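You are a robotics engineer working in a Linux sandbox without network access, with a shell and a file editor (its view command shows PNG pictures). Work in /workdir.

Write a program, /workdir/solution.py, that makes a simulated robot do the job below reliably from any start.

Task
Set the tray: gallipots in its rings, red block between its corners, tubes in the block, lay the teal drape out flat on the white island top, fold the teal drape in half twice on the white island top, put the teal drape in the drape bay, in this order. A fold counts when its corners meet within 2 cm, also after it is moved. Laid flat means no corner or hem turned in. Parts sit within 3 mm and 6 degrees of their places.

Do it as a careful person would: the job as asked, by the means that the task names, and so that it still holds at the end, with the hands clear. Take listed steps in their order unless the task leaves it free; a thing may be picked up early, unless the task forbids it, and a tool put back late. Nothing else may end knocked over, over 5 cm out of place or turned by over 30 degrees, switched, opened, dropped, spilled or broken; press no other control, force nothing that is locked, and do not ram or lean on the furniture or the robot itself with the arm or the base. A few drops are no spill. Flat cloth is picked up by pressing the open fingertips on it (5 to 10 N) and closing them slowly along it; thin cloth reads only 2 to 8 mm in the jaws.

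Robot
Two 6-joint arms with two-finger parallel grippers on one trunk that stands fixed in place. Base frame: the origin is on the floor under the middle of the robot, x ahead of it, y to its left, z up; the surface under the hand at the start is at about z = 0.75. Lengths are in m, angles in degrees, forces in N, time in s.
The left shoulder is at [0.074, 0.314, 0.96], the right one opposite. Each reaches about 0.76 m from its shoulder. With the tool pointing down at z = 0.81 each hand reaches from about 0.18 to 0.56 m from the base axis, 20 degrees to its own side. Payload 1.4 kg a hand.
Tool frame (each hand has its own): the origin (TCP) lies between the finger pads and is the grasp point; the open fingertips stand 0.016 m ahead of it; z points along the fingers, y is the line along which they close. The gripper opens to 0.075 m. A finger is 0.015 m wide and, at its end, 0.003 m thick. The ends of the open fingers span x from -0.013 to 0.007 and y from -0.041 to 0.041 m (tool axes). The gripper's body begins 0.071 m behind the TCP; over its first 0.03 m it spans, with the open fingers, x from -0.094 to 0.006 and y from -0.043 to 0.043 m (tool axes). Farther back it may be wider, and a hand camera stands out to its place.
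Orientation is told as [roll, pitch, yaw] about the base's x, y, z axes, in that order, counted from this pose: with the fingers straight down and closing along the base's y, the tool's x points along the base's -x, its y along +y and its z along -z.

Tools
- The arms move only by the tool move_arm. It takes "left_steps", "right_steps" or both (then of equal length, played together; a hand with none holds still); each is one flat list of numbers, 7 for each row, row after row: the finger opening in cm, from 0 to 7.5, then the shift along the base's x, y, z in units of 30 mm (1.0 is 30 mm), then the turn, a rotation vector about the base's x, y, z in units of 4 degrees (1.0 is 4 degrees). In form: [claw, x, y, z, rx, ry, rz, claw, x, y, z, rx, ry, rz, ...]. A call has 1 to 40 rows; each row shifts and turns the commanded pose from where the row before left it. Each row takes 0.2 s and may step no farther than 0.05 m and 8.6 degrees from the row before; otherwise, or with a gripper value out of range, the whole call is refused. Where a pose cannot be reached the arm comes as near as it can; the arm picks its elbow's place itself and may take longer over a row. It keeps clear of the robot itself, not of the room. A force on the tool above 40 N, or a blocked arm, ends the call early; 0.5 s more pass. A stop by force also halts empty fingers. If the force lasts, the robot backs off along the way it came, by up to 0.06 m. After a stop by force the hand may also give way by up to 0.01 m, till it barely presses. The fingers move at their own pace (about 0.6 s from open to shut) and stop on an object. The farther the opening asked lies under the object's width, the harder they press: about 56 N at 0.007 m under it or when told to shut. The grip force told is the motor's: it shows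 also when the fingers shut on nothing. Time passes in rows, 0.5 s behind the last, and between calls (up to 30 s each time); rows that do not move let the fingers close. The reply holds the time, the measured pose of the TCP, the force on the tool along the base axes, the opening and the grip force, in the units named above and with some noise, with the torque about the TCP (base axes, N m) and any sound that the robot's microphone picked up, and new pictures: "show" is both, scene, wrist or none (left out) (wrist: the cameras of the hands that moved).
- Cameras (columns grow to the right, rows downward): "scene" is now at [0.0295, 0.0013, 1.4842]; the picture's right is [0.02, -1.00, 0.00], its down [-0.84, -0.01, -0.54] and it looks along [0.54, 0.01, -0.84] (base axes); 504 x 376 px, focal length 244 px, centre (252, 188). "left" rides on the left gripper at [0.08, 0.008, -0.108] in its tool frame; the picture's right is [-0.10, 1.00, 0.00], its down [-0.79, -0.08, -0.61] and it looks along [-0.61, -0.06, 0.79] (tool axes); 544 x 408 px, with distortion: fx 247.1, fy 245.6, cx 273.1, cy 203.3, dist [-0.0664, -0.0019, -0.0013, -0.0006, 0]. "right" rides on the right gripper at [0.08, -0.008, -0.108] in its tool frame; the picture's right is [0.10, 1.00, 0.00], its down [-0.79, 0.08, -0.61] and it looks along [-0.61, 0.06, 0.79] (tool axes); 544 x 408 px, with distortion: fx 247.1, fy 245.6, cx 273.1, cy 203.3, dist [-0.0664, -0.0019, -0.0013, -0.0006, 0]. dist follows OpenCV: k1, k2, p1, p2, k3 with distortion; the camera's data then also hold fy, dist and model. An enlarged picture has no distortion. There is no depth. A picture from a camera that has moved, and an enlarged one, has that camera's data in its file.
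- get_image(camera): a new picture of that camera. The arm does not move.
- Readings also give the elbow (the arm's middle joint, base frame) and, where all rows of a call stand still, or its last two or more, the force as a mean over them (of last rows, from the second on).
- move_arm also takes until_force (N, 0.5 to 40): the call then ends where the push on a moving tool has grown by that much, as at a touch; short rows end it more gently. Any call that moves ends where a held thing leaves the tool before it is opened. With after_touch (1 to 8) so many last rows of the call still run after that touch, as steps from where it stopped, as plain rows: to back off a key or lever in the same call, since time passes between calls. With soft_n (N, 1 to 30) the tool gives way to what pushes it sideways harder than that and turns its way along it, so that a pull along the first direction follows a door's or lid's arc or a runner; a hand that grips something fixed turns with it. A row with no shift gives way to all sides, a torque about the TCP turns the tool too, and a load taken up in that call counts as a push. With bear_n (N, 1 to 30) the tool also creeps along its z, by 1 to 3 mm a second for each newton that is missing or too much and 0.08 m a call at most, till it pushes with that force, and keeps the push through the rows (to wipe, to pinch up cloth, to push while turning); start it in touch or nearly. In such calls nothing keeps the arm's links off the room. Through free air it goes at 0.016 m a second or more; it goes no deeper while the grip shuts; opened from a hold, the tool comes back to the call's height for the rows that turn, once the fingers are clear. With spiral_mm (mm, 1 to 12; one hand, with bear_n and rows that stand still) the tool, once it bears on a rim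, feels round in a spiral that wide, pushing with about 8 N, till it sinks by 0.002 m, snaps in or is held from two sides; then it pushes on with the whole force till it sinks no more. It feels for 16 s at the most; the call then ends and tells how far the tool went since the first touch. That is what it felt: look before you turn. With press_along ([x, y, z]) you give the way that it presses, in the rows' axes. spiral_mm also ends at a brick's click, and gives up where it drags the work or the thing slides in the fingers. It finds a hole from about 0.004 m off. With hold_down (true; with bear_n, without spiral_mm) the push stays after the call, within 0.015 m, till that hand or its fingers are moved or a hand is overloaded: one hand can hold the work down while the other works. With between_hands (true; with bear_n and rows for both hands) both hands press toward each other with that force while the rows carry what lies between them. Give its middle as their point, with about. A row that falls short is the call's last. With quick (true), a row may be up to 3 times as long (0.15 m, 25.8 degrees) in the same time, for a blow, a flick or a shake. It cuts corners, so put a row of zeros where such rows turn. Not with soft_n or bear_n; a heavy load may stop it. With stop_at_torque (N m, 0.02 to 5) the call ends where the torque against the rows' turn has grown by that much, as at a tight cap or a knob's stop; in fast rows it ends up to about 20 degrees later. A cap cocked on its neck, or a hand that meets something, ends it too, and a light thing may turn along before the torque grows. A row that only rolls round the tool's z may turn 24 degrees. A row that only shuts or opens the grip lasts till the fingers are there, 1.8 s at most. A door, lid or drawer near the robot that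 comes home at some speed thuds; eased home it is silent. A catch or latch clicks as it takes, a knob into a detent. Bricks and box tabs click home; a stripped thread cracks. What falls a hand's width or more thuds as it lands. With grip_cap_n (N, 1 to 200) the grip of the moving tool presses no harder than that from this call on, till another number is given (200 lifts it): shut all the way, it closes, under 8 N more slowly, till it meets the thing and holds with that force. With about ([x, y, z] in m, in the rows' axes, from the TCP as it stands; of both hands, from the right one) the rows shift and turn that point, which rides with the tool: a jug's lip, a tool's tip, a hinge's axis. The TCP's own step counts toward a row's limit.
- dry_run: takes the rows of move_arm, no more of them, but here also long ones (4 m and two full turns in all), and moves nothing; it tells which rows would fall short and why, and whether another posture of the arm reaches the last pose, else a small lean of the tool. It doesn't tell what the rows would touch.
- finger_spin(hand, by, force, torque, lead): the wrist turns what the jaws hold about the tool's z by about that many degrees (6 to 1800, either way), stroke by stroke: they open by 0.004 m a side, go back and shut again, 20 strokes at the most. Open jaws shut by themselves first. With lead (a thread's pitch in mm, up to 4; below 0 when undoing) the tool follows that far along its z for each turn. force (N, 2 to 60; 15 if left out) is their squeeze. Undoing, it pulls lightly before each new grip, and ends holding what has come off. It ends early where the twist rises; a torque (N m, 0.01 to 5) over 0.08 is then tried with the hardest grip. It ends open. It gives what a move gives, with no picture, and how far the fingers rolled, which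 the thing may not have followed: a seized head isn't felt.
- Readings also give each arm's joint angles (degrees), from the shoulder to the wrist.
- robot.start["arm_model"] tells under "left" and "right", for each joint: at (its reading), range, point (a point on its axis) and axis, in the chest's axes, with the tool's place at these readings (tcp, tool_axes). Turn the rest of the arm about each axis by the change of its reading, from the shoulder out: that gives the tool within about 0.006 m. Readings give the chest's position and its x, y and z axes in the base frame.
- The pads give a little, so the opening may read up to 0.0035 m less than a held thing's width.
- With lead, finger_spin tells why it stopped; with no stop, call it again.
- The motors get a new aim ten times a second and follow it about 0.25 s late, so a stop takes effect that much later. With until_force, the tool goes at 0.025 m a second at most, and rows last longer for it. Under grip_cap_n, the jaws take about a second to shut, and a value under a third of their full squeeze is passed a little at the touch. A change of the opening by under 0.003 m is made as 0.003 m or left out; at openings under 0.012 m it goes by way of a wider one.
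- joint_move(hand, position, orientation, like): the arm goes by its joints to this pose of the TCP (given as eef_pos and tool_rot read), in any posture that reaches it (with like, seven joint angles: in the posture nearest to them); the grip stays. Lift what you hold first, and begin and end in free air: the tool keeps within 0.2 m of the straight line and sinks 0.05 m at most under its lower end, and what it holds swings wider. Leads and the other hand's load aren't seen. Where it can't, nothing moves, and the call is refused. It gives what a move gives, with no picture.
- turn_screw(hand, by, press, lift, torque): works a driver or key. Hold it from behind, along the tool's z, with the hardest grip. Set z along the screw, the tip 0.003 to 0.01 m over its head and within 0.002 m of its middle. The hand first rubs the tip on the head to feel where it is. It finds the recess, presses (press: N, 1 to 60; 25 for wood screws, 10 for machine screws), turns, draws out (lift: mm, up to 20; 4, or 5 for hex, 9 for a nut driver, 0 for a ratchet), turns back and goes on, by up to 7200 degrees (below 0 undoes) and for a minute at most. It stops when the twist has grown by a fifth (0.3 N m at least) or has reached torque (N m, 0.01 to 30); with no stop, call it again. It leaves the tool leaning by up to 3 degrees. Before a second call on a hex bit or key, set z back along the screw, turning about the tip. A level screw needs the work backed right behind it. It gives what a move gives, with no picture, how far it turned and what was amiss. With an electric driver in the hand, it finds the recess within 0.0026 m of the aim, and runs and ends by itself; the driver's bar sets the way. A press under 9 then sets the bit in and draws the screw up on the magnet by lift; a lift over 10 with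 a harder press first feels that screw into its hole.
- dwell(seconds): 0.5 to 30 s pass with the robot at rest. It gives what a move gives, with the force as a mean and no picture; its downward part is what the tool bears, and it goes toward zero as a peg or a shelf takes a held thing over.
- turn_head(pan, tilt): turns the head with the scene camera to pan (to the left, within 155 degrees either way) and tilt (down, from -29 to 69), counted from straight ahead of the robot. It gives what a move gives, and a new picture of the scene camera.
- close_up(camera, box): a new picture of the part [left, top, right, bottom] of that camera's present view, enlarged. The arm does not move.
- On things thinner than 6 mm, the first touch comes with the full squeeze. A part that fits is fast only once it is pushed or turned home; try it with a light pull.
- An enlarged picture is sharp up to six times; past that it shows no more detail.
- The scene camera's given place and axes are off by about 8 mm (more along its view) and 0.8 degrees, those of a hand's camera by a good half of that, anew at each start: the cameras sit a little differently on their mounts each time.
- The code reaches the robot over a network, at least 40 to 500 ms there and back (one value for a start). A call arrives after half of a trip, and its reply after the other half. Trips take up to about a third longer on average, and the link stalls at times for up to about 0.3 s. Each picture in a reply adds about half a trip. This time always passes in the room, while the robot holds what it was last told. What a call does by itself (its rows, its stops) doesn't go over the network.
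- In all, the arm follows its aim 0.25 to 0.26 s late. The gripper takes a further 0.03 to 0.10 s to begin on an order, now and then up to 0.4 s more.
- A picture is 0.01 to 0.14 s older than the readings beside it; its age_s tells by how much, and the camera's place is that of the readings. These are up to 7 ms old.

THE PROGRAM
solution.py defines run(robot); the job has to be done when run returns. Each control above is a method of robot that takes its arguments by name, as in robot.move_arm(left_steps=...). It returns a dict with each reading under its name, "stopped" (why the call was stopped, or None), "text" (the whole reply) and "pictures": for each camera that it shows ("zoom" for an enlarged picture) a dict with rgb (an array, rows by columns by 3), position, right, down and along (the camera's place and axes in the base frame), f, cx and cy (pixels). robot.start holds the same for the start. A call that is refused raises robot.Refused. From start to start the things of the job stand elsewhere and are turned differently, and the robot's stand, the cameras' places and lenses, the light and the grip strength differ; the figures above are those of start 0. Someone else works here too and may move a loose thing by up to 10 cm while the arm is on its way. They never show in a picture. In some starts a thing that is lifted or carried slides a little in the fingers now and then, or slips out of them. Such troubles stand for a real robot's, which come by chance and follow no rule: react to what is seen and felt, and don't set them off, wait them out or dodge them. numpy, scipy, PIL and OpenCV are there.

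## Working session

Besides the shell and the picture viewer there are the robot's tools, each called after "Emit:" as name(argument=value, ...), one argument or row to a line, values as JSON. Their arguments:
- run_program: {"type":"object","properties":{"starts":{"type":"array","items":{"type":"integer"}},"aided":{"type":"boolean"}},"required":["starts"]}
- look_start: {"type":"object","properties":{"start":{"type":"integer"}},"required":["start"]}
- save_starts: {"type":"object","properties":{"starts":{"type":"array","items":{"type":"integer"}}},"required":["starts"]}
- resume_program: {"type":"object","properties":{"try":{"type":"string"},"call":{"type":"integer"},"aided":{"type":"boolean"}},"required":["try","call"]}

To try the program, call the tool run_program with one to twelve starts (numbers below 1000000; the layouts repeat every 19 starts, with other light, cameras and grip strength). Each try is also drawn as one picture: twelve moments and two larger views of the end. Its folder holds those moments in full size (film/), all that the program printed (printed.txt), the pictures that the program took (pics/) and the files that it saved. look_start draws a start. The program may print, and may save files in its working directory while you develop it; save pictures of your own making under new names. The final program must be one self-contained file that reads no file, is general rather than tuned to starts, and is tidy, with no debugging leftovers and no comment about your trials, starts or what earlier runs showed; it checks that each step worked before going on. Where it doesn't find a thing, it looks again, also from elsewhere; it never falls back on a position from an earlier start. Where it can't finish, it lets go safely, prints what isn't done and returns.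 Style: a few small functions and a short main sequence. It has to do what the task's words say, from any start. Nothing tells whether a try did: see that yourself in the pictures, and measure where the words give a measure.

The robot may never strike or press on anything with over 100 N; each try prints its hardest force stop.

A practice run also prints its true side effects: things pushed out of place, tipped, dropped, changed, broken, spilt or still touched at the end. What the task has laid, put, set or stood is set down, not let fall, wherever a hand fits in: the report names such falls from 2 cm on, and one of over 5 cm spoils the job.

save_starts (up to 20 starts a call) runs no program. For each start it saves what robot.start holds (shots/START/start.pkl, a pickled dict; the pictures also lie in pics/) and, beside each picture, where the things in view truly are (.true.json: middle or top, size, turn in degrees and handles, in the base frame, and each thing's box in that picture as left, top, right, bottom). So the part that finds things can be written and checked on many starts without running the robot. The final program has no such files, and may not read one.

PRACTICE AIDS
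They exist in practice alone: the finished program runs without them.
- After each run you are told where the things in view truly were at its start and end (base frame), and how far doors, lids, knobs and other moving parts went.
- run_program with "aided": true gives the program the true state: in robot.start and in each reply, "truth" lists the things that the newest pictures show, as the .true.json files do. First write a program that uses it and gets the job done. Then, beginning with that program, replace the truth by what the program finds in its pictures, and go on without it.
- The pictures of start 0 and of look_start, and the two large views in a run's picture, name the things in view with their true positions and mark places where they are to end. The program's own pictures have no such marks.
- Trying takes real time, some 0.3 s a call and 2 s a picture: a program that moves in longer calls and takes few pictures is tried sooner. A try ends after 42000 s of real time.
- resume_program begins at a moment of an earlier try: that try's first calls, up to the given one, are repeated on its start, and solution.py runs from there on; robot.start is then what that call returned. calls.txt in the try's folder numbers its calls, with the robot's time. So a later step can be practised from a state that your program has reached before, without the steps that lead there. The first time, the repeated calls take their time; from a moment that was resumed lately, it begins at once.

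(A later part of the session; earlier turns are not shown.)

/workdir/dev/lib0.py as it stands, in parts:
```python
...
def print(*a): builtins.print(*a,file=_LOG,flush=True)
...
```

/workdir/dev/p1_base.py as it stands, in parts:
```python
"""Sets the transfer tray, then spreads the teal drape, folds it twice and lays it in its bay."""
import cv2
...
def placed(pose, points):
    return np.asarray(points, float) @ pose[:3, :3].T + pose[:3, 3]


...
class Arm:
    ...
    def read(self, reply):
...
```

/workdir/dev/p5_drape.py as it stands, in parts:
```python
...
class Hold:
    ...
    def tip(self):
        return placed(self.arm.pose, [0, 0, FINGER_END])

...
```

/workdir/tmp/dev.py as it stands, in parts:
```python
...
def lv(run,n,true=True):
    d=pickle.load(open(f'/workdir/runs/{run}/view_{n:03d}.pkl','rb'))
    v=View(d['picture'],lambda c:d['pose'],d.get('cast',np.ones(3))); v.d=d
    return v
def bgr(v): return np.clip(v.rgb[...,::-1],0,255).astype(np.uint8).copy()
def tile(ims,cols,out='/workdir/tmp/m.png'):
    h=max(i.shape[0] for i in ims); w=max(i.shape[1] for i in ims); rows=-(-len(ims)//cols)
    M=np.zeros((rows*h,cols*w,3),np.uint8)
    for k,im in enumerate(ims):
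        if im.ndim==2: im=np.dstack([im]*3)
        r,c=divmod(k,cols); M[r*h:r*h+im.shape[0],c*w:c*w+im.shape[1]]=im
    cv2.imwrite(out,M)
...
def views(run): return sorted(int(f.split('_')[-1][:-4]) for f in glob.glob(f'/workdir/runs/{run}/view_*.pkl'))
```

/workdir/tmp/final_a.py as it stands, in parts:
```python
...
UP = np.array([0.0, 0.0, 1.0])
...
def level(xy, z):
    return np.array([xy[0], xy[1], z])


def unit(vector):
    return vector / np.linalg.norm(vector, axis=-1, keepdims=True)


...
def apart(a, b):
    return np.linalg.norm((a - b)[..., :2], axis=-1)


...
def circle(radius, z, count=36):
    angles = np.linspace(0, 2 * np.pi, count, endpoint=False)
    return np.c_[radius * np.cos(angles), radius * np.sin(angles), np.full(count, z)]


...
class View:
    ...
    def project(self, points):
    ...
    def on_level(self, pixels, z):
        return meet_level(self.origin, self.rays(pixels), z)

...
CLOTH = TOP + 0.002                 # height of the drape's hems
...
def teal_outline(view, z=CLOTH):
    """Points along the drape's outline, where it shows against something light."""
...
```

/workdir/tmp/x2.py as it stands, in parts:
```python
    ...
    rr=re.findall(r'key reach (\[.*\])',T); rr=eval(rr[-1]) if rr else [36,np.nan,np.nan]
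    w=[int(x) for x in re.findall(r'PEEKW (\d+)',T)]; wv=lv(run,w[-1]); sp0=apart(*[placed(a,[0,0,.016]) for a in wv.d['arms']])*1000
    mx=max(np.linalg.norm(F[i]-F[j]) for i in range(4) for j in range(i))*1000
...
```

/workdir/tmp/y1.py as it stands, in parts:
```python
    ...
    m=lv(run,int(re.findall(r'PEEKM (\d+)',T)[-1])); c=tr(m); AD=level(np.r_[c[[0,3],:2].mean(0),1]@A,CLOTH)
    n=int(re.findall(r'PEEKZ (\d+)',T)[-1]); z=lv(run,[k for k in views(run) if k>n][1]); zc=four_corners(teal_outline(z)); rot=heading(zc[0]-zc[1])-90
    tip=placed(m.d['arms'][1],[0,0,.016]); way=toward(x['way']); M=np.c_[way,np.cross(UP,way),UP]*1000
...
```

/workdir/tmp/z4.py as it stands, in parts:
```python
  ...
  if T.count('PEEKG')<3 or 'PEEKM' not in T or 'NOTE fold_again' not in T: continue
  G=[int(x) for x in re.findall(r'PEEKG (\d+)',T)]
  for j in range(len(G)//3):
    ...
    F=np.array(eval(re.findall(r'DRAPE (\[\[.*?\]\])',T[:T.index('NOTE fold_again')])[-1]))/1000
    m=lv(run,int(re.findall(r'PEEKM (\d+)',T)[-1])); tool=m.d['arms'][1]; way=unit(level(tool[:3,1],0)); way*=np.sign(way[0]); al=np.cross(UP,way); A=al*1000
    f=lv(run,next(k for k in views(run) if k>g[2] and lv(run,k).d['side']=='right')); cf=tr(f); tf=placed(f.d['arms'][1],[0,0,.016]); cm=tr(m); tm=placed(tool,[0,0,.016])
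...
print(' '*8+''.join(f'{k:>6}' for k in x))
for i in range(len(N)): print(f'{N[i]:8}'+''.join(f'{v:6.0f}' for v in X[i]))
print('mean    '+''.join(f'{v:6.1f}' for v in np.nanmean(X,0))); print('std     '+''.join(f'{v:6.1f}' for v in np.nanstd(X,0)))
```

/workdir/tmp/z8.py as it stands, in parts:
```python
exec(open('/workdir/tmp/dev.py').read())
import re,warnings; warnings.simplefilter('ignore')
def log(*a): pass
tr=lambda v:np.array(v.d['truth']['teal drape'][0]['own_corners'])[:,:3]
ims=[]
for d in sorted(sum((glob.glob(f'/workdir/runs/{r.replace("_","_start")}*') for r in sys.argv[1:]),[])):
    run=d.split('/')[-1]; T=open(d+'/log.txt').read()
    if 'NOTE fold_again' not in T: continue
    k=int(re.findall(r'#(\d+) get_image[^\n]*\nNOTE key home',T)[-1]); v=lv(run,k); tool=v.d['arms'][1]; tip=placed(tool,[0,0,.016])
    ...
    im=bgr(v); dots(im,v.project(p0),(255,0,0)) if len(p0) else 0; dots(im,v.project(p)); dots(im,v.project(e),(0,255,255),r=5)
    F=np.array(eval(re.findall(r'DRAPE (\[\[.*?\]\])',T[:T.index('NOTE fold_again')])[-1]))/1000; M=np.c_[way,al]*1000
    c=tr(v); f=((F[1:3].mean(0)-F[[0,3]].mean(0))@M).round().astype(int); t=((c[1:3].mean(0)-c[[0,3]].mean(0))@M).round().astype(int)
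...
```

View /workdir/tmp/m.png

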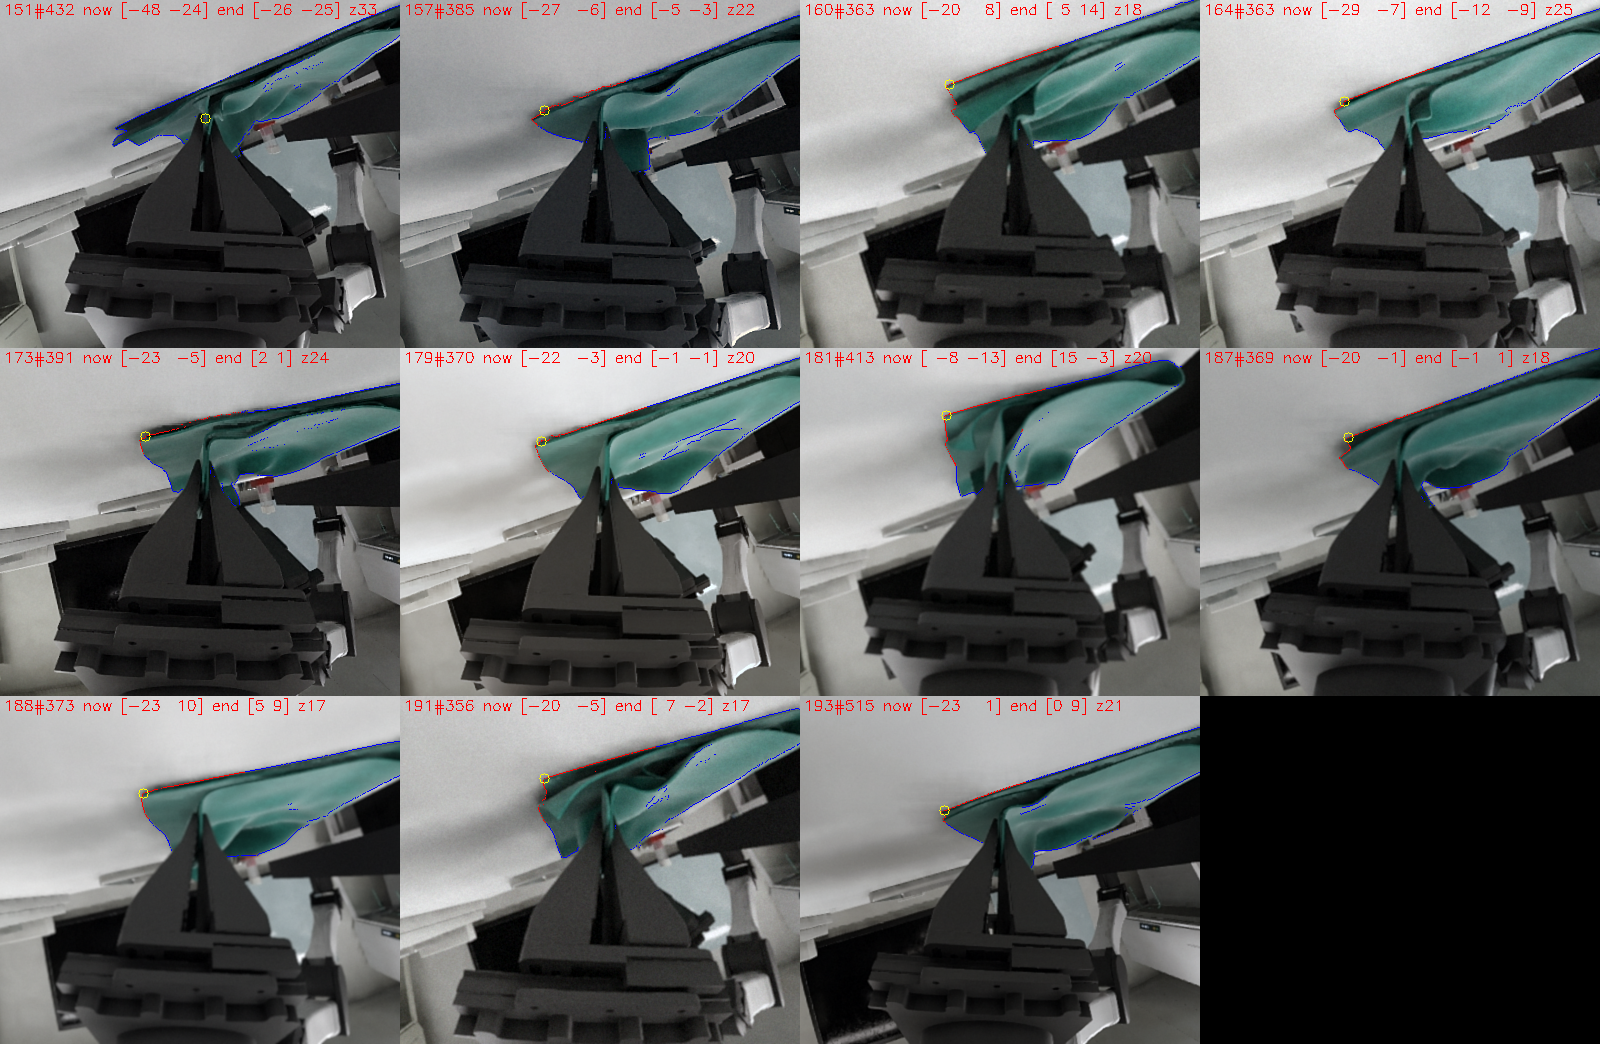

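```bash
cd /workdir && sed -n '/^class Arm/,$p' dev/p1_base.py
```

```text
class Arm:
    """Kinematics of one arm, with the errors of its joint readings and of its camera's mount."""

    def __init__(self, side, start):
        model, chest = start["arm_model"][side], np.array(start["chest position"])
        self.side = side
        self.zero = np.radians(model["at"])[JOINTS]
        self.limits = np.radians(model["range"])[JOINTS] + np.radians([4, -4])
        self.limits[2, 0] = ELBOW_BENT
        self.points = np.array(model["point"])[JOINTS] + chest
        self.axes = unit(np.array(model["axis"])[JOINTS])
        self.tool = frame(model["tcp"] + chest, Rotation.from_matrix(np.transpose(model["tool_axes"])).as_matrix())
        self.offsets, self.mount = np.zeros(6), np.zeros(6)
        self.lead = np.array([-FRICTION, FRICTION])   # aim minus angle, turning down and up
        self.way = np.zeros(6)
        self.obstacles = NO_BALLS
        self.read(start)
        self.aim, self.goal, self.opening = self.angles, self.angles, OPEN

    def read(self, reply):
        axes = Rotation.from_euler("xyz", reply[self.side + "_tool_rot"], degrees=True).as_matrix()
        told = frame(reply[self.side + "_eef_pos"], axes @ FINGERS_DOWN)
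        self.angles = np.radians(reply[self.side + "_joint angles"])[JOINTS]
        pose, jacobian = self.forward(self.angles)
        weight = np.array([1, 1, 1, 0.1, 0.1, 0.1])
        self.angles = self.angles + damped_solve(jacobian * weight[:, None], gap(pose, told) * weight, 0.05)
        self.told = told
        self.width = reply[self.side + "_width"]
        self.force = np.array(reply[self.side + "_contact_force"])

    def chain(self, angles):
        """The joints' points and axes, and the tool's pose, at these joint angles."""
        chain, points, axes = np.eye(4), [], []
        for point, axis, angle in zip(self.points, self.axes, angles - self.zero):
            points.append(placed(chain, point))
            axes.append(chain[:3, :3] @ axis)
            spin = turn(axis * angle)
            chain = chain @ frame(point - spin @ point, spin)
        return np.array(points), np.array(axes), chain @ self.tool

    def forward(self, angles):
        """Tool pose and Jacobian at these joint angles."""
        points, axes, pose = self.chain(angles)
        return pose, np.vstack([np.cross(axes, pose[:3, 3] - points).T, axes.T])

    def hull(self, angles):
        """Balls, as x, y, z and radius, that cover the hand and then the arm."""
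        points, _, pose = self.chain(angles)
        links = [np.c_[np.linspace(a, b, 7), np.full(7, radius)]
                 for a, b, radius in zip(points[1:], points[2:], LINK_RADII)]
        return np.vstack([np.c_[placed(pose, HAND_BALLS[:, :3]), HAND_BALLS[:, 3]], *links])

    def solve(self, pose, angles=None):
        """Joint readings that put the tool at this true pose, and whether they reach it."""
        if angles is None:
            swing = np.radians(self.bearing(pose[:3, 3])) * self.axes[0, 2]
            angles = np.r_[swing, np.radians([25, 95, 50, 90, 0])]
        weight, miss = np.array([1, 1, 1, 0.2, 0.2, 0.2]), 0
        for _ in range(30):
            now, jacobian = self.forward(angles + self.offsets)
            error = gap(now, pose) * weight
            if np.linalg.norm(error) < 5e-5 or abs(miss - np.linalg.norm(error)) < 0.01 * miss:
                break
            miss = np.linalg.norm(error)
            step = damped_solve(jacobian * weight[:, None], error, 0.01)
            angles = np.clip(angles + step * min(1, 0.4 / np.abs(step).max()), *self.limits.T)
        return angles, np.linalg.norm(error) < 1e-3

    def strain(self, pose, other=NO_BALLS, force=0):
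        """How awkward a pose is: infinite where it is out of reach or the hand has no room."""
        angles, found = self.solve(pose)
        if not found or np.any(np.abs(angles[:, None] - self.limits) < 0.05) or self.room(angles, force) < 0:
            return np.inf
        crowding = max(0, 0.045 - ball_gap(self.hull(angles + self.offsets), other))
        return max(0, 50 - np.degrees(angles[2])) + 3000 * crowding

    def reaches(self, *poses):
        return all(self.strain(pose) < np.inf for pose in poses)

    def room(self, angles, force=0):
        """The hand's distance from the robot's stand, from the island and from what stands on it."""
        aim = angles + self.yielding(angles, -UP * force) if force else angles
        told, true = self.hull(aim)[:len(HAND_BALLS)], self.hull(angles + self.offsets)
        stand = (np.abs(told[:, :3]) - told[:, 3:] - STAND).max(1).min()
        return min(stand, (true[:, 2] - true[:, 3]).min() - TOP - 0.006, ball_gap(true, self.obstacles))

    def yielding(self, angles, push):
        """How far the joints' aims have to lie beyond their angles for the tool to push so."""
        return self.forward(angles)[1][:3].T @ push / STIFFNESS

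    def bearing(self, point):
        return heading(point - self.points[0])

    def true_tool(self, angles, told, offsets):
        return self.forward(angles + offsets)[0] @ np.linalg.inv(self.forward(angles)[0]) @ told

    @property
    def pose(self):
        return self.true_tool(self.angles, self.told, self.offsets)

    @property
    def point(self):
        return self.pose[:3, 3]

    def correct_by(self, shift):
        """Takes it that the tool truly lies shifted by so much from where it was thought to be."""
        self.offsets = self.offsets + damped_solve(self.forward(self.angles)[1], np.r_[shift, 0, 0, 0], 0.02)

    def camera_correction(self):
        """A function from the camera's told pose to its true one, for the present posture."""
        angles, told = self.angles, self.told

        def correct(camera, errors=None):
            errors = np.r_[self.offsets, self.mount] if errors is None else errors
            on_tool = shifted(np.linalg.inv(told) @ camera, errors[6:9], errors[9:])
            return self.true_tool(angles, told, errors[:6]) @ on_tool
        return correct

    def aims(self, poses, push):
        """Joint aims that follow the poses, leading friction and pushing with the given force."""
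        angles, aims = self.angles, []
        for pose in poses:
            before, angles = angles, self.solve(pose, angles)[0]
            if np.linalg.norm(self.forward(angles + self.offsets)[0][:3, 3] - pose[:3, 3]) > 0.01:
                raise Failed(f"a place is out of the {self.side} arm's reach")
            self.way = np.clip(self.way + (angles - before) / np.radians(0.06), -1, 1)
            lead = (self.lead[0] * (1 - self.way) + self.lead[1] * (1 + self.way)) / 2
            aims.append(angles + lead + self.yielding(angles, push))
        self.goal = angles
        return aims

    def learn_lead(self):
        self.aim = self.angles + np.clip(self.aim - self.angles, -0.035, 0.035)
        short = np.clip(self.goal - self.angles, -0.01, 0.01) * 0.6
        self.lead += np.outer([1, 0], short * (self.way < -0.5)) + np.outer([0, 1], short * (self.way > 0.5))
        self.lead = np.clip(self.lead, np.array([-3 * FRICTION, -FRICTION]), np.array([FRICTION, 3 * FRICTION]))

    def row(self, aim, opening):
        step = gap(self.forward(self.aim)[0], self.forward(aim)[0])
        self.aim = aim
        return [opening * 100, *(step[:3] / 0.03), *(np.degrees(step[3:]) / 4)]


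def ball_gap(some, others):
    gaps = np.linalg.norm(some[:, None, :3] - others[:, :3], axis=2) - some[:, 3:] - others[:, 3]
    return gaps.min(initial=1.0)


def damped_solve(matrix, wanted, damping):
    return matrix.T @ np.linalg.solve(matrix @ matrix.T + damping ** 2 * np.eye(len(wanted)), wanted)


def steps_needed(a, b, shift, degrees):
    step = gap(a, b)
    return max(1, int(np.ceil(max(np.linalg.norm(step[:3]) / shift, np.degrees(np.linalg.norm(step[3:])) / degrees))))


class Rig:
    """The robot: moves its arms along true poses and takes pictures with corrected cameras."""

    def __init__(self, robot):
        self.robot = robot
        self.left, self.right = self.arms = [Arm(side, robot.start) for side in ("left", "right")]
        self.head_errors = np.zeros(6)
        self.casts = {camera: colour_cast(picture["rgb"]) for camera, picture in robot.start["pictures"].items()}
        self.scene = self.view(robot.start["pictures"]["scene"])
        self.eyes = {arm: (self.view(robot.start["pictures"][arm.side], arm), arm.pose) for arm in self.arms}

    def other(self, arm):
        return self.right if arm is self.left else self.left

    def hull_beside(self, arm):
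        other = self.other(arm)
        return other.hull(other.angles + other.offsets)

    def view(self, picture, arm=None):
        if arm:
            return View(picture, arm.camera_correction(), self.casts[arm.side])
        return View(picture, self.correct_head, self.casts["scene"])

    def correct_head(self, camera, errors=None):
        errors = self.head_errors if errors is None else errors
        return camera @ frame(errors[:3], turn(errors[3:]))

    def call(self, tool, **arguments):
        reply = getattr(self.robot, tool)(**arguments)
        for arm in self.arms:
            if arm.side + "_eef_pos" in reply:
                arm.read(reply)
        return reply

    def look(self, arm=None):
        """A whole picture from this arm's camera, or from the head's."""
        camera = arm.side if arm else "scene"
        view = self.view(self.call("get_image", camera=camera)["pictures"][camera], arm)
        if not arm:
            self.scene = view
        return view

    def zoom(self, points, arm=None):
        """A picture from this arm's camera, or from the head's, enlarged to hold these points."""
        whole = self.scene
        if arm:
            whole, hand = self.eyes[arm]
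            points = placed(hand @ np.linalg.inv(arm.pose), points)
        pixels, size = whole.project(points), whole.size
        half = size / 2 * np.clip((np.ptp(pixels, axis=0) / size).max(), 1 / 6, 1)
        middle = np.clip((pixels.min(0) + pixels.max(0)) / 2, half, size - half)
        box = [int(round(edge)) for edge in (*(middle - half), *(middle + half))]
        return self.view(self.call("close_up", camera=arm.side if arm else "scene", box=box)["pictures"]["zoom"], arm)

    def play(self, aims, openings=None, **options):
        """Sends the arms through joint aims; returns why they were stopped, or None."""
        if self.clearance(aims) < 0.008:
            raise Failed("the arms would get in each other's way")
        rows, longest = {arm: [] for arm in aims}, (0.14, 24) if options.get("quick") else (0.047, 8)
        for index in range(len(next(iter(aims.values())))):
            ends = {arm: (arm.aim, aims[arm][index]) for arm in aims}
            parts = max(steps_needed(arm.forward(a)[0], arm.forward(b)[0], *longest) for arm, (a, b) in ends.items())
            for arm, (a, b) in ends.items():
                opening = openings[arm][index] if openings else arm.opening
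                rows[arm] += [arm.row(a + (b - a) * (part + 1) / parts, opening) for part in range(parts)]
                arm.opening = opening
        for first in range(0, len(next(iter(rows.values()))), 40):
            steps = {arm.side + "_steps": np.ravel(rows[arm][first:first + 40]).tolist() for arm in aims}
            reply = self.call("move_arm", **steps, **options)
            halted = [arm for arm in aims if reply["stopped"] or f"{arm.side} hand out of reach" in reply["text"]]
            for arm in halted:
                arm.aim, arm.way = arm.angles, np.zeros(6)
            if halted:
                return reply["stopped"] or "out of reach"
        return None

    def clearance(self, aims):
        """How near the arms come to each other on their way through these joint aims."""
        count = len(next(iter(aims.values())))
        hulls = [[arm.hull(angles + arm.offsets) for angles in aims.get(arm, [arm.angles] * count)] for arm in self.arms]
        return min(map(ball_gap, *hulls))

    def move(self, paths, speed=0.18, push=(0, 0, 0), learn=True, **options):
        """Takes each arm in straight lines through its poses, all in step."""
        last, poses = {arm: arm.pose for arm in paths}, {arm: [] for arm in paths}
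        for index in range(len(next(iter(paths.values())))):
            count = max(steps_needed(last[arm], paths[arm][index], speed * 0.2, 7.5) for arm in paths)
            for arm in paths:
                step = gap(last[arm], paths[arm][index])
                poses[arm] += [shifted(last[arm], step[:3] * part, step[3:] * part)
                               for part in np.arange(1, count + 1) / count]
                last[arm] = paths[arm][index]
        stopped = self.play({arm: arm.aims(poses[arm], np.array(push)) for arm in paths}, **options)
        if learn and not stopped and not np.any(push):
            for arm in paths:
                arm.learn_lead()
        return stopped

    def travel(self, goals, **options):
        """Swings each arm through the free air to its pose, round its own base and evenly in height."""
        if not all(arm.solve(pose)[1] for arm, pose in goals.items()):
            raise Failed("a place is out of reach")
        ends = {arm: (arm.angles, arm.solve(pose)[0]) for arm, pose in goals.items()}
        count = max(max(steps_needed(arm.pose, goals[arm], 0.033, 5.5), int(np.abs(b - a).max() / 0.11))
                    for arm, (a, b) in ends.items())
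        paths = {arm: [arm.forward(angles + arm.offsets)[0] for angles in np.linspace(a, b, count + 1)[1:]]
                 for arm, (a, b) in ends.items()}
        for arm, path in paths.items():
            for pose, z in zip(path, np.linspace(arm.point[2], path[-1][2, 3], count + 1)[1:]):
                pose[2, 3] = z
        return self.move(paths, speed=0.23, **options)

    def settle(self, poses, within=0.001, tries=4):
        """Repeats a move until friction leaves the tools no farther off than that."""
        for _ in range(tries):
            off = {arm: [pose] for arm, pose in poses.items() if np.linalg.norm(pose[:3, 3] - arm.point) > within}
            if not off or self.move(off):
                break

    def press(self, arm, pose, force):
        """Presses on a surface that is expected at this pose; returns how much lower it was felt."""
        self.move({arm: [shifted(pose, UP * 0.012)]}, speed=0.1)
        stages = [(0.009, 0), (0.006, 0), (0.003, 0), (0, 0), (0, 1 / 3), (0, 2 / 3), (0, 1)]
        self.play({arm: [arm.aims([shifted(pose, UP * z)], -UP * force * part)[0] for z, part in stages]})
        lower = pose[2, 3] - arm.point[2] - force * SAG
        arm.correct_by(UP * lower)
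        return lower

    def feel_top(self, arm, pose, force):
        """Presses till the surface is felt where it is expected."""
        for _ in range(3):
            if abs(self.press(arm, pose, force)) < 0.004:
                return

    def grip(self, arms, opening, steps=1, **options):
        openings = {arm: np.linspace(arm.opening, opening, steps + 1)[1:] for arm in arms}
        return self.play({arm: [arm.aim] * steps for arm in arms}, openings, **options)
```

```bash
cd /workdir && grep -n -A16 "def feel" tmp/p5_w33.py | head -60; grep -n "feel()" tmp/p5_w3*.py; python3 tmp/z8.py 160 157 | cut -c1-150
```

```text
426:    def feel(self):
427-        """Touches the lower half with each hand, to learn how high the hands really are."""
428-        for hold in self.holds:
429-            pose = hold.arm.pose
430-            self.rig.feel_top(hold.arm, shifted(pose, UP * (TOP + 0.006 - hold.tip[2])), 4)
431-            self.rig.move({hold.arm: [pose]}, speed=0.05, learn=False)
432-
433-    def home_in(self, height):
434-        """Lands by the right hand's sight of the loose corners, anew from above if far off; returns the hands' ends."""
435-        descent = [*self.half * np.array([(0.7, 0.9), (0.33, 0.5)]), (0.022, 0.035)]
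436-        right, stages = self.holds[1], descent[-1:]
437-        for tries_left in range(3, -1, -1):
438-            self.close_in([*stages, (0, height)])
439-            points = teal_outline(self.rig.look(right.arm))
440-            points = points[apart(points, self.free[right]) < 0.055]
441-            if not len(points):
442-                break
tmp/p5_w33.py:568:    fold.feel()
157_start157 now [-37  -6] end [-18  -5] z 24 true z B 20 pick [46. -8.] lean 36 roll 27 D moved [46. 15.]
157_start164 now [-16  26] end [ 3 25] z 20 true z B 39 pick [ 26. -17.] lean 42 roll 23 D moved [13.  1.]
157_start168 now [-20   3] end [7 8] z 17 true z B 27 pick [ 23. -35.] lean 42 roll 30 D moved [1. 0.]
157_start173 now [-37  -9] end [ -8 -11] z 19 true z B 37 pick [46. -6.] lean 24 roll 19 D moved [12.  3.]Traceback (most recent call last):
  File "/workdir/tmp/z8.py", line 9, in <module>
    k=int(re.findall(r'#(\d+) get_image[^\n]*\nNOTE key home',T)[-1]); v=lv(run,k); tool=v.d['arms'][1]; tip=placed(tool,[0,0,.016])
          ~~~~~~~~~~~~~~~~~~~~~~~~~~~~~~~~~~~~~~~~~~~~~~~~~~~~~~^^^^
IndexError: list index out of range
```

```bash
cd /workdir && sed -n 560,574p tmp/p5_w33.py; grep -n -E "^(SAG|STIFFNESS|FRICTION)" dev/p1_base.py; cat > tmp/z9.py <<'E'
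exec(open('/workdir/tmp/dev.py').read())
import re,warnings; warnings.simplefilter('ignore')
def log(*a): pass
tr=lambda v:np.array(v.d['truth']['teal drape'][0]['own_corners'])[:,:3]
# per stage: true mean(B,C) - est tip
for d in sorted(sum((glob.glob(f'/workdir/runs/{r.replace("_","_start")}*') for r in sys.argv[1:]),[])):
    run=d.split('/')[-1]; T=open(d+'/log.txt').read()
    if 'NOTE fold_again' not in T: continue
    a=int(re.findall(r'PEEKW (\d+)',T)[-1]); b=int(re.findall(r'PEEKM (\d+)',T)[-1])
    a0=[int(x) for x in re.findall(r'traced r[^\n]*\n[^\n]*\nPEEKW (\d+)',T)][-1]
    out=[]
    for k in [a0+1,a+1]+[k for k in views(run) if a<k<=b+1 and lv(run,k).d['side']=='right']:
        v=lv(run,k); tip=placed(v.d['arms'][1],[0,0,.016]); c=tr(v)
        out.append(((c[1:3].mean(0)-tip)*1000).round().astype(int))
    print(run[9:],' '.join(f'({x:3},{y:3},{z:3})' for x,y,z in out))
E
python3 tmp/z9.py 161
```

```text
def fold_again(rig, tray):
    make_room(rig, tray)
    tilts = [[(-90, 24, roll), (90, 24, roll)] for roll in (24, 0, 0, 0, -24, -36)]
    fold = Fold(rig, take_end(rig), DRAPE[1], V('leads2', [(0.003, 0.023), (0.002, 0.012)]))
    fold.draw_up(0.46, tilts[:4])
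    log(None); BOX[0] = fold.free[fold.holds[1]] + [[0.07, 0.25, 0], [-0.19, -0.08, 0]]
    fold.lay_over((0.54, 0.7), (0.33, 0.5))
    fold.close_in([(0.022, 0.035), (0.012, 0.018)], tilts[4:])
    fold.feel()
    fold.lay_over((0.33, 0.5))
    let_go(rig, fold.home_in(0.018), 0.04, [(0.02, 0.022), (0.035, 0.037)])
    log('PEEKZ', rig.zoom(BOX.pop()).n); BOX.append(None)
    check_size(rig, DRAPE[::-1] / 2, 0.032, "the corners of the second fold do not meet")


177:FRICTION = np.radians([0.2, 0.55, 0.45, 0.45, 0.4, 0.35])      # how far a moving joint trails its aim
178:STIFFNESS = np.array([80.0, 80, 80, 20, 10, 10])               # N m / rad
179:SAG = 0.00015                                                  # m / N by which the arm bends unread
151 (-29,-15, 12) ( -7,-26, -9) ( -2,-27,  5) ( -4,-25,  4) ( -5,-24,  3) ( -7,-24, -1) ( -7,-25,-10) ( -7,-24, -8)
157 (-16, -8, 14) (  5,-22, 11) (  6,-19, 19) (  7,-19, 17) (  5,-18, 18) (  4,-18, 15) ( 12,-16, 11) ( 13,-17, 11)
160 (-20,-16, 15) ( -2,-28, 17) ( -3,-24, 21) ( -3,-24, 22) ( -3,-24, 21) ( -3,-24, 21) (  5,-23, 18) (  5,-24, 18)
164 (-22,-24, 16) (  1,-40,  2) (  2,-35, 12) (  1,-36, 11) (  2,-36, 11) (  1,-37, 11) (  6,-38,  5) (  6,-38,  6)
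173 (-34,-22, 16) (-10,-35,  8) ( -5,-31, 15) ( -9,-30, 17) ( -9,-29, 16) ( -9,-31, 16) ( -6,-33,  9) ( -5,-31, 12)
179 (-22,-23, 15) ( -1,-35, 10) ( -2,-31, 18) ( -2,-32, 19) ( -2,-31, 18) ( -2,-32, 15) (  5,-32, 14) (  5,-32, 14)
181 (-11, -8, 17) (  7,-19, 29) (  1,-15, 27) (  4,-14, 29) (  4,-15, 30) (  5,-15, 32) ( 17,-16, 35) ( 17,-15, 34)
187 ( -8, -3, 16) ( 12,-16, 19) ( 11,-17, 25) ( 12,-15, 25) ( 12,-14, 24) ( 12,-13, 25) ( 22,-11, 22) ( 22,-11, 22)
188 (-26,-12, 15) ( -7,-27, 20) ( -8,-18, 23) ( -8,-20, 23) ( -8,-20, 24) ( -7,-21, 23) ( -1,-20, 21) ( -1,-21, 21)
191 (-15,-13, 15) (  6,-28, 12) (  2,-26, 16) (  4,-25, 17) (  5,-26, 17) (  5,-25, 18) ( 11,-25, 16) ( 11,-25, 16)
193 (  6,-21, 18) ( 32,-34, 14) ( 41,-25, 18) ( 34,-27, 23) ( 34,-27, 23) ( 34,-28, 22) ( 41,-26, 13) ( 35,-26, 23) ( 33,-27, 23) ( 34,-28, 22) ( 40,-26, 14) ( 39,-27, 13)
```

```bash
cd /workdir && cat > tmp/z10.py <<'E'
exec(open('/workdir/tmp/dev.py').read())
import re,warnings; warnings.simplefilter('ignore')
def log(*a): pass
tr=lambda v:np.array(v.d['truth']['teal drape'][0]['own_corners'])[:,:3]
X=[];N=[];ims=[]
for d in sorted(sum((glob.glob(f'/workdir/runs/{r.replace("_","_start")}*') for r in sys.argv[1:]),[])):
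    run=d.split('/')[-1]; T=open(d+'/log.txt').read()
    if 'NOTE fold_again' not in T: continue
    g=[int(x) for x in re.findall(r'PEEKG (\d+)',T)][-2:]
    F=np.array(eval(re.findall(r'DRAPE (\[\[.*?\]\])',T[:T.index('NOTE fold_again')])[-1]))/1000
    m=lv(run,int(re.findall(r'PEEKM (\d+)',T)[-1])); tool=m.d['arms'][1]; way=unit(level(tool[:3,1],0)); way*=np.sign(way[0]); al=np.cross(UP,way); A=al*1000
    cm=tr(m); tm=placed(tool,[0,0,.016]); x=dict(end=(F[1:3].mean(0)-F[[0,3]].mean(0))@A,outer=(F[1:3]@A).min()-(F[[0,3]]@A).min(),AD=(F[0]-F[3])@A,BC=(F[1]-F[2])@A)
    x['flap']=(F[1:3].mean(0)-F[3]-cm[1:3].mean(0)+cm[3])@A
    for i,k in enumerate(g):
        v=lv(run,k); c=tr(v); tip=placed(v.d['arms'][1],[0,0,.016])
        held=teal_outline(v,tip[2])-tip; low=teal_outline(v); low=low[(held@way>.03)&(apart(low,c[3])<.06)]
        st=low[apart(low[:,None],low+way*.012).min(1,initial=1)<.003]; held=held[(np.abs(held@way-.006)<.018)&(np.abs(held@al)<.045)]
        h=held[(held@al).argmin()]
        x[f'D{i}']=np.median(st@A)-c[[0,3]].mean(0)@A; x[f'E{i}']=h@A; x[f'W{i}']=h@way*1000
        x[f'H{i}']=(h+tip-c[1:3].mean(0))@A; x[f'Z{i}']=(c[1:3].mean(0)-tip)[2]*1000; x[f'mv{i}']=(cm-c)[[0,3]].mean(0)@A
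        if i==1:
            for w,cc in ((v,c),(lv(run,int(re.findall(r'PEEKZ (\d+)',T)[-1])),F)):
                S=2200; c0=level(cc[3],CLOTH); gr=np.stack(np.meshgrid(np.linspace(.03,-.11,308),np.linspace(.04,-.08,264),indexing='ij'),-1); P=gr@np.eye(3)[:2]+c0
                q=w.project(P.reshape(-1,3)).reshape(308,264,2).astype(np.float32); im=cv2.remap(bgr(w),q[...,0],q[...,1],cv2.INTER_LINEAR)
                px=lambda p:(int((.04-(p-c0)[1])*S),int((.03-(p-c0)[0])*S))
                for p,col in zip(w.on_level(w.project(cc),CLOTH),[(0,0,255),(0,255,255),(255,0,255),(255,0,0)]): cv2.circle(im,px(p),3,col)
                if w is v:
                    for p in st[::3]: cv2.circle(im,px(p),1,(0,128,255))
                    cv2.drawMarker(im,px(w.on_level(w.project(h+tip),CLOTH).ravel()),(0,128,255),0,10)
                cv2.putText(im,f"{run[9:]} {x['end']:.0f}",(3,300),0,0.5,(0,0,255)); ims.append(im)
    X.append(list(x.values())); N.append(run.replace('start',''))
X=np.array(X,float); tile(ims,6)
print(' '*8+''.join(f'{k:>6}' for k in x))
for i in range(len(N)): print(f'{N[i]:8}'+''.join(f'{v:6.0f}' for v in X[i]))
print('mean    '+''.join(f'{v:6.1f}' for v in np.nanmean(X,0))); print('std     '+''.join(f'{v:6.1f}' for v in np.nanstd(X,0)))
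E
python3 tmp/z10.py 161
```

```text
           end outer    AD    BC  flap    D0    E0    W0    H0    Z0   mv0    D1    E1    W1    H1    Z1   mv1
161_151    -25   -28    -0     6    -1    -7   -18     8     8     4    11    -6   -16     7     8     3    11
161_157     -3    -5    -8    11     3    -8   -19    10    -0    17     2    -8   -19     9    -1    18     2
161_160     14    11    -1     6     3     1   -22     5     3    22    -6    -1   -21     3     3    21    -6
161_164     -9   -12    -2    -8    -1     6   -19     0    16    11     5     6   -26     2    10    11     5
161_173      1     3   -11    -7     3    -5   -20     1    11    17    -7    -5   -18     1    12    16    -7
161_179     -1     1    -5     1     2    -0   -24     5     8    18    -1    -0   -24     5     7    18    -1
161_181     -3    -4     1     4     5   nan   -19     5    -5    29    -3   nan   -20     6    -6    30    -3
161_187      1     1    -0     2     1   -10   -20    16    -6    25    -2    -9   -20    15    -7    24    -2
161_188      9     7    -6    10    -2     4   -16    -4     4    23    -4     4   -15    -4     5    24    -4
161_191     -2     1    -8    -1    -2   -10   -25     9    -0    17    -3   nan   -27    11    -2    17    -3
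161_193      9     8     3     5     7    -1   -27     6     1    23     1    -0   -31     7    -1    23     1
mean      -0.8  -1.5  -3.3   2.7   1.7  -3.0 -20.7   5.5   3.6  18.7  -0.8  -2.2 -21.7   5.5   2.6  18.6  -0.8
std        9.9  10.4   4.2   5.8   2.8   5.5   3.2   5.1   6.3   6.5   4.9   4.8   4.6   5.0   6.0   6.9   4.9
```

View /workdir/tmp/m.png

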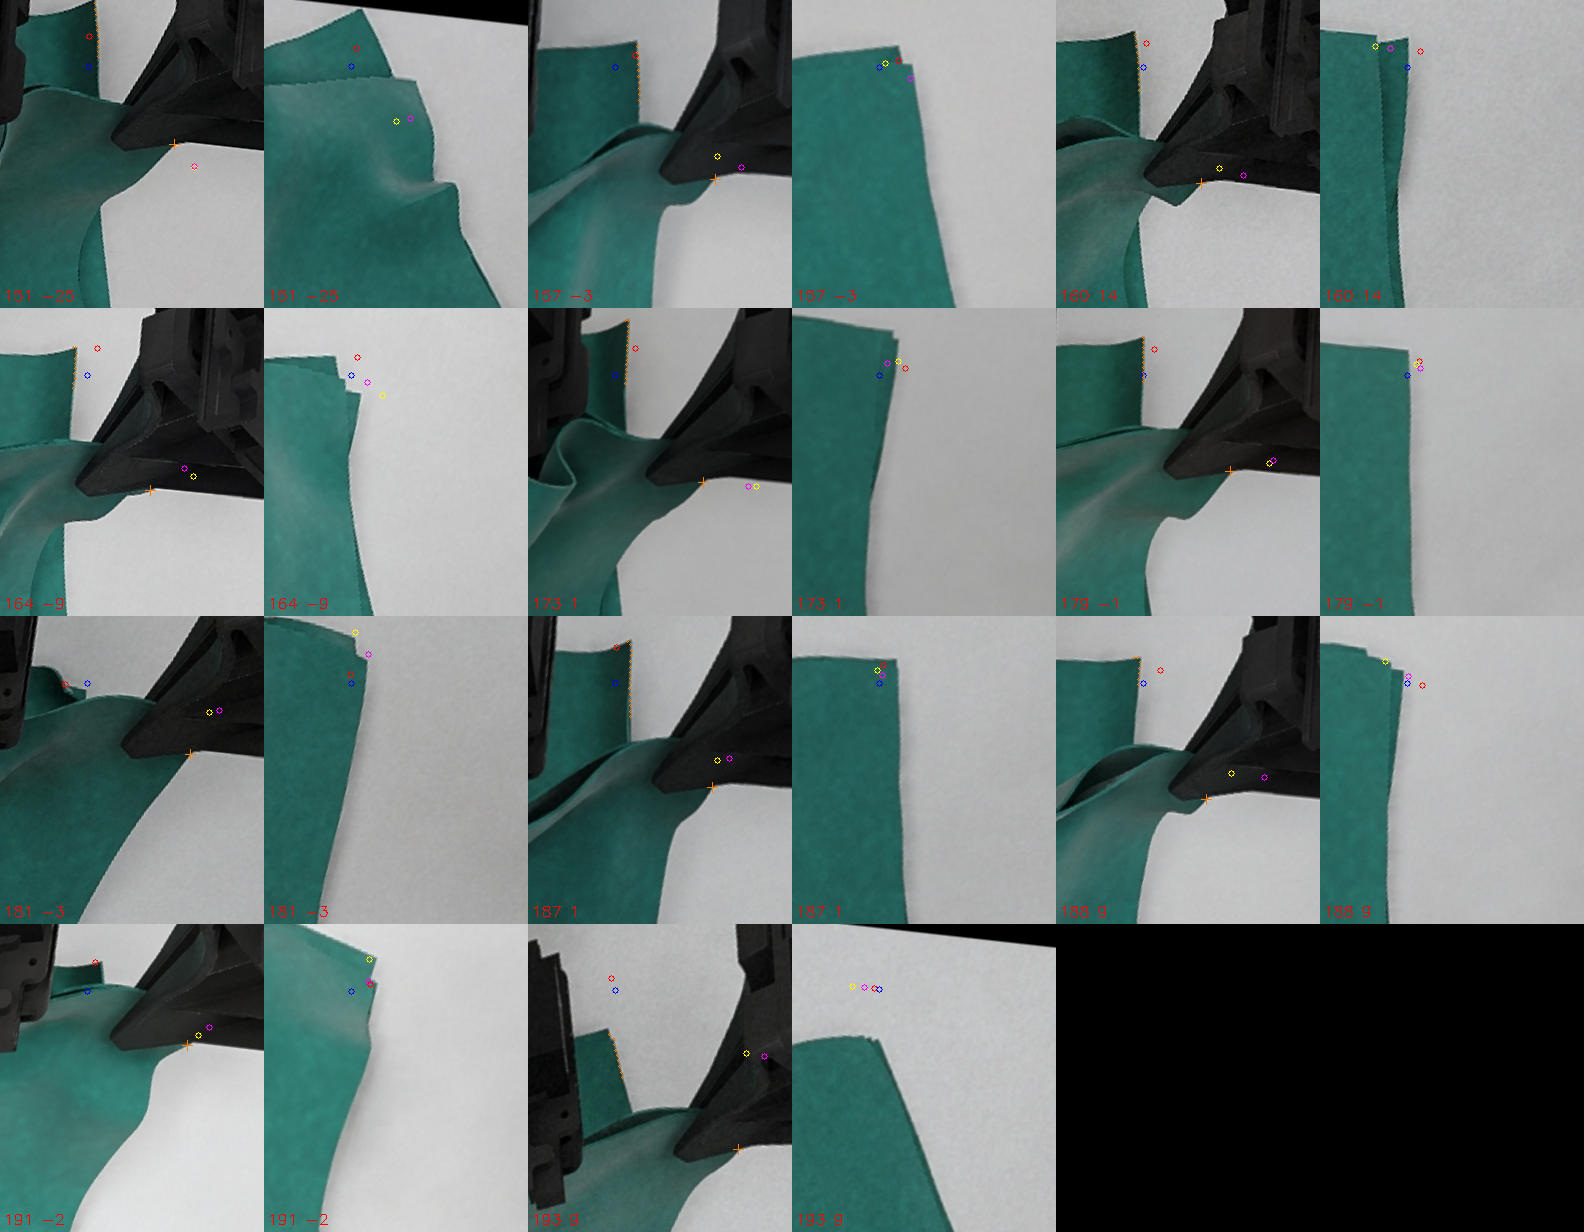

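```bash
cd /workdir && for d in runs/161_start* runs/160_start*; do echo -n "${d#runs/} "; grep "NOTE release" $d/log.txt | tail -1 | sed -E "s/.*'took'/took/" | tr '\n' ' '; grep "key bay" $d/log.txt | sed 's/NOTE key//' | tr '\n' ' '; grep "key gather" $d/log.txt | tail -1| sed 's/NOTE key//'; done; grep -n -B3 -A3 "stops so far" runs/161_start193/log.txt | head -12 | cut -c1-260
```

```text
161_start151 took, [11, 11], 'z', [0.35, -0.21, -0.91], 'y', [0.51, 0.86, 0.0])]  bay [-77, -87] [129, 154]  gather l 0.004 lean 36 [ 9. 13.]
161_start157 took, [13, 13], 'z', [0.3, -0.27, -0.91], 'y', [0.69, 0.73, 0.01])]  bay [-98, -95] [105, 123]  gather l 0.0036 lean 36 [12. 14.]
161_start160 took, [11, 11], 'z', [0.24, -0.33, -0.91], 'y', [0.82, 0.57, 0.0])]  bay [-98, -107] [104, 121]  gather l 0.004 lean 36 [11. 12.]
161_start164 took, [12, 12], 'z', [0.27, -0.31, -0.91], 'y', [0.75, 0.66, 0.0])]  bay [-91, -91] [100, 125]  gather l 0.004 lean 36 [12. 12.]
161_start168 took, [35, 15], 'z', [0.5, 0.0, -0.86], 'y', [0.86, 0.01, 0.5])] 161_start173 took, [10, 10], 'z', [0.21, -0.36, -0.91], 'y', [0.87, 0.49, 0.01])]  bay [-111, -100] [110, 120]  gather l 0.0042 lean 36 [11. 10.]
161_start179 took, [15, 15], 'z', [0.25, -0.32, -0.91], 'y', [0.8, 0.6, 0.0])]  bay [-96, -93] [99, 123]  gather l 0.0045 lean 36 [14. 15.]
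161_start181 took, [16, 16], 'z', [0.18, -0.37, -0.91], 'y', [0.9, 0.43, 0.0])]  bay [-118, -114] [97, 124]  gather l 0.0051 lean 42 [12. 20.]
161_start187 took, [15, 15], 'z', [0.26, -0.31, -0.92], 'y', [0.79, 0.62, 0.01])]  bay [-102, -97] [97, 123]  gather l 0.0042 lean 36 [15. 16.]
161_start188 took, [16, 16], 'z', [0.21, -0.34, -0.92], 'y', [0.86, 0.52, 0.01])]  bay [-119, -110] [110, 122]  gather l 0.0048 lean 36 [18. 13.]
161_start191 took, [14, 14], 'z', [0.15, -0.38, -0.91], 'y', [0.93, 0.36, 0.01])]  bay [-114, -117] [111, 119]  gather l 0.004 lean 42 [16. 12.]
161_start193 took, [14, 14], 'z', [0.34, -0.22, -0.91], 'y', [0.55, 0.84, 0.0])]  bay [-88, -83] [104, 153]  gather l 0.0045 lean 36 [11. 17.]
160_start151 took, [14, 14], 'z', [0.28, -0.29, -0.91], 'y', [0.71, 0.7, -0.0])]  bay [-94, -99] [99, 130]  gather l 0.0022 lean 36 [10. 17.]
160_start157 took, [11, 11], 'z', [0.26, -0.31, -0.91], 'y', [0.77, 0.64, 0.0])]  bay [-94, -93] [98, 123]  gather l 0.0036 lean 36 [10. 13.]
160_start160 took, [16, 16], 'z', [0.22, -0.34, -0.91], 'y', [0.83, 0.56, -0.01])]  bay [-97, -111] [102, 117]  gather l 0.0032 lean 36 [16. 16.]
160_start164 took, [14, 14], 'z', [0.23, -0.34, -0.91], 'y', [0.83, 0.55, 0.0])]  bay [-105, -99] [104, 133]  gather l 0.0032 lean 36 [14. 14.]
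160_start168 took, [12, 12], 'z', [0.23, -0.33, -0.91], 'y', [0.82, 0.57, -0.0])]  bay [-111, -106] [104, 122]  gather l 0.0027 lean 36 [14. 10.]
160_start173 took, [12, 12], 'z', [0.25, -0.33, -0.91], 'y', [0.81, 0.59, 0.01])]  bay [-93, -98] [99, 116]  gather l 0.0058 lean 36 [12. 11.]
160_start179 took, [12, 12], 'z', [0.23, -0.34, -0.91], 'y', [0.84, 0.55, 0.01])]  bay [-100, -102] [109, 121]  gather l 0.0045 lean 36 [13. 11.]
160_start181 took, [17, 17], 'z', [0.23, -0.34, -0.91], 'y', [0.84, 0.55, 0.01])]  bay [-89, -88] [100, 126]  gather l 0.0037 lean 36 [15. 19.]
160_start187 took, [12, 12], 'z', [0.18, -0.37, -0.91], 'y', [0.91, 0.42, 0.01])]  bay [-119, -125] [82, 124]  gather l 0.0032 lean 36 [ 9. 14.]
160_start188 took, [11, 11], 'z', [0.25, -0.33, -0.91], 'y', [0.8, 0.6, 0.0])]  bay [-99, -104] [110, 117]  gather l 0.0036 lean 36 [11. 11.]
160_start191 took, [15, 15], 'z', [0.2, -0.36, -0.91], 'y', [0.87, 0.49, -0.0])]  bay [-103, -119] [101, 123]  gather l 0.0031 lean 36 [13. 16.]
160_start193 took, [15, 15], 'z', [0.32, -0.25, -0.91], 'y', [0.61, 0.79, -0.0])]  bay [-98, -89] [85, 138]  gather l 0.0056 lean 36 [10. 19.]
664-#392 turn_head t=571.7 {'pan': -6, 'tilt': 58}
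665-#393 close_up t=None {'camera': 'scene', 'box': [229, 125, 333, 203]}
666-#394 move_arm t=576.1 | r n=18 at [ 0.5982 -0.1818  0.8075] err [ 2.6  4.4 -0.2][ 1.   4.9 -9.9  6.1  2.1 -0.5] F[-4.5 -1.   1. ] w=0.0118 g=0.0 
667:#395 move_arm t=577.2 | r n=2 at [ 0.5957 -0.1847  0.7853] err [0.1 1.4 5.4][ 0.8  3.7 -8.9  7.   2.  -0.5] F[-0.4 -0.1  0.8] w=0.0118 g=0.2  stops so far: 1, the hardest at 54 N stopped in row 2 (right hand): the force on the tool passed its limit at 54 N
668:#396 move_arm t=579.1 | r n=7 at [ 0.5977 -0.1864  0.7764] err [ 2.4 -0.8  9.6][-0.2 -1.3  0.6 -0.2 -0.3 -0. ] F[ 4.1  1.5 10.8] w=0.0118 g=0.0  stops so far: 1, the hardest at 54 N
669:#397 move_arm t=580.1 | r n=2 at [ 0.5938 -0.1854  0.7739] err [-1.4  0.4 -5.3][ 0.1 -0.2  1.5 -1.3 -0.   0. ] F[ 2.7  0.9 -0.5] w=0.0118 g=0.0  stops so far: 1, the hardest at 54 N
670:#398 move_arm t=582.3 | r n=7 at [ 0.5994 -0.1888  0.7676] err [ 3.8 -3.3  0.6][-0.4  0.4 -0.9 -0.1  0.1 -0.1] F[1.6 0.6 5.7] w=0.0118 g=0.1  stops so far: 1, the hardest at 54 N
671:#399 move_arm t=583.4 | r n=2 at [ 0.6136 -0.1912  0.7653] err [ 1.1 -2.1 -0.5][-0.3 -0.3  0.9 -1.1 -0.3  0.2] F[-3.5  0.   6.8] w=0.0118 g=0.0  stops so far: 1, the hardest at 54 N
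672:#400 move_arm t=585.1 | r n=4 at [ 0.6067 -0.1927  0.7907] err [ -6.5  -1.5 -20.6][-0.   1.5  1.1 -0.6  0.  -0.1] F[-5.8 -1.  -2.5] w=0.0118 g=0.0  stops so far: 1, the hardest at 54 N
673:#401 move_arm t=589.5 | r n=19 at [ 0.1639 -0.5271  0.9323] err [-6.2  2.7 -8.2][-0.5  0.3  1.7 -0.8  0.6 -0.1] F[ 3.  -4.5  1.1] w=0.0118 g=0.1  stops so far: 1, the hardest at 54 N
674:#402 turn_head t=590.6 {'pan': -6, 'tilt': 58} stops so far: 1, the hardest at 54 N
675-#403 close_up t=None {'camera': 'scene', 'box': [229, 123, 333, 201]}
```

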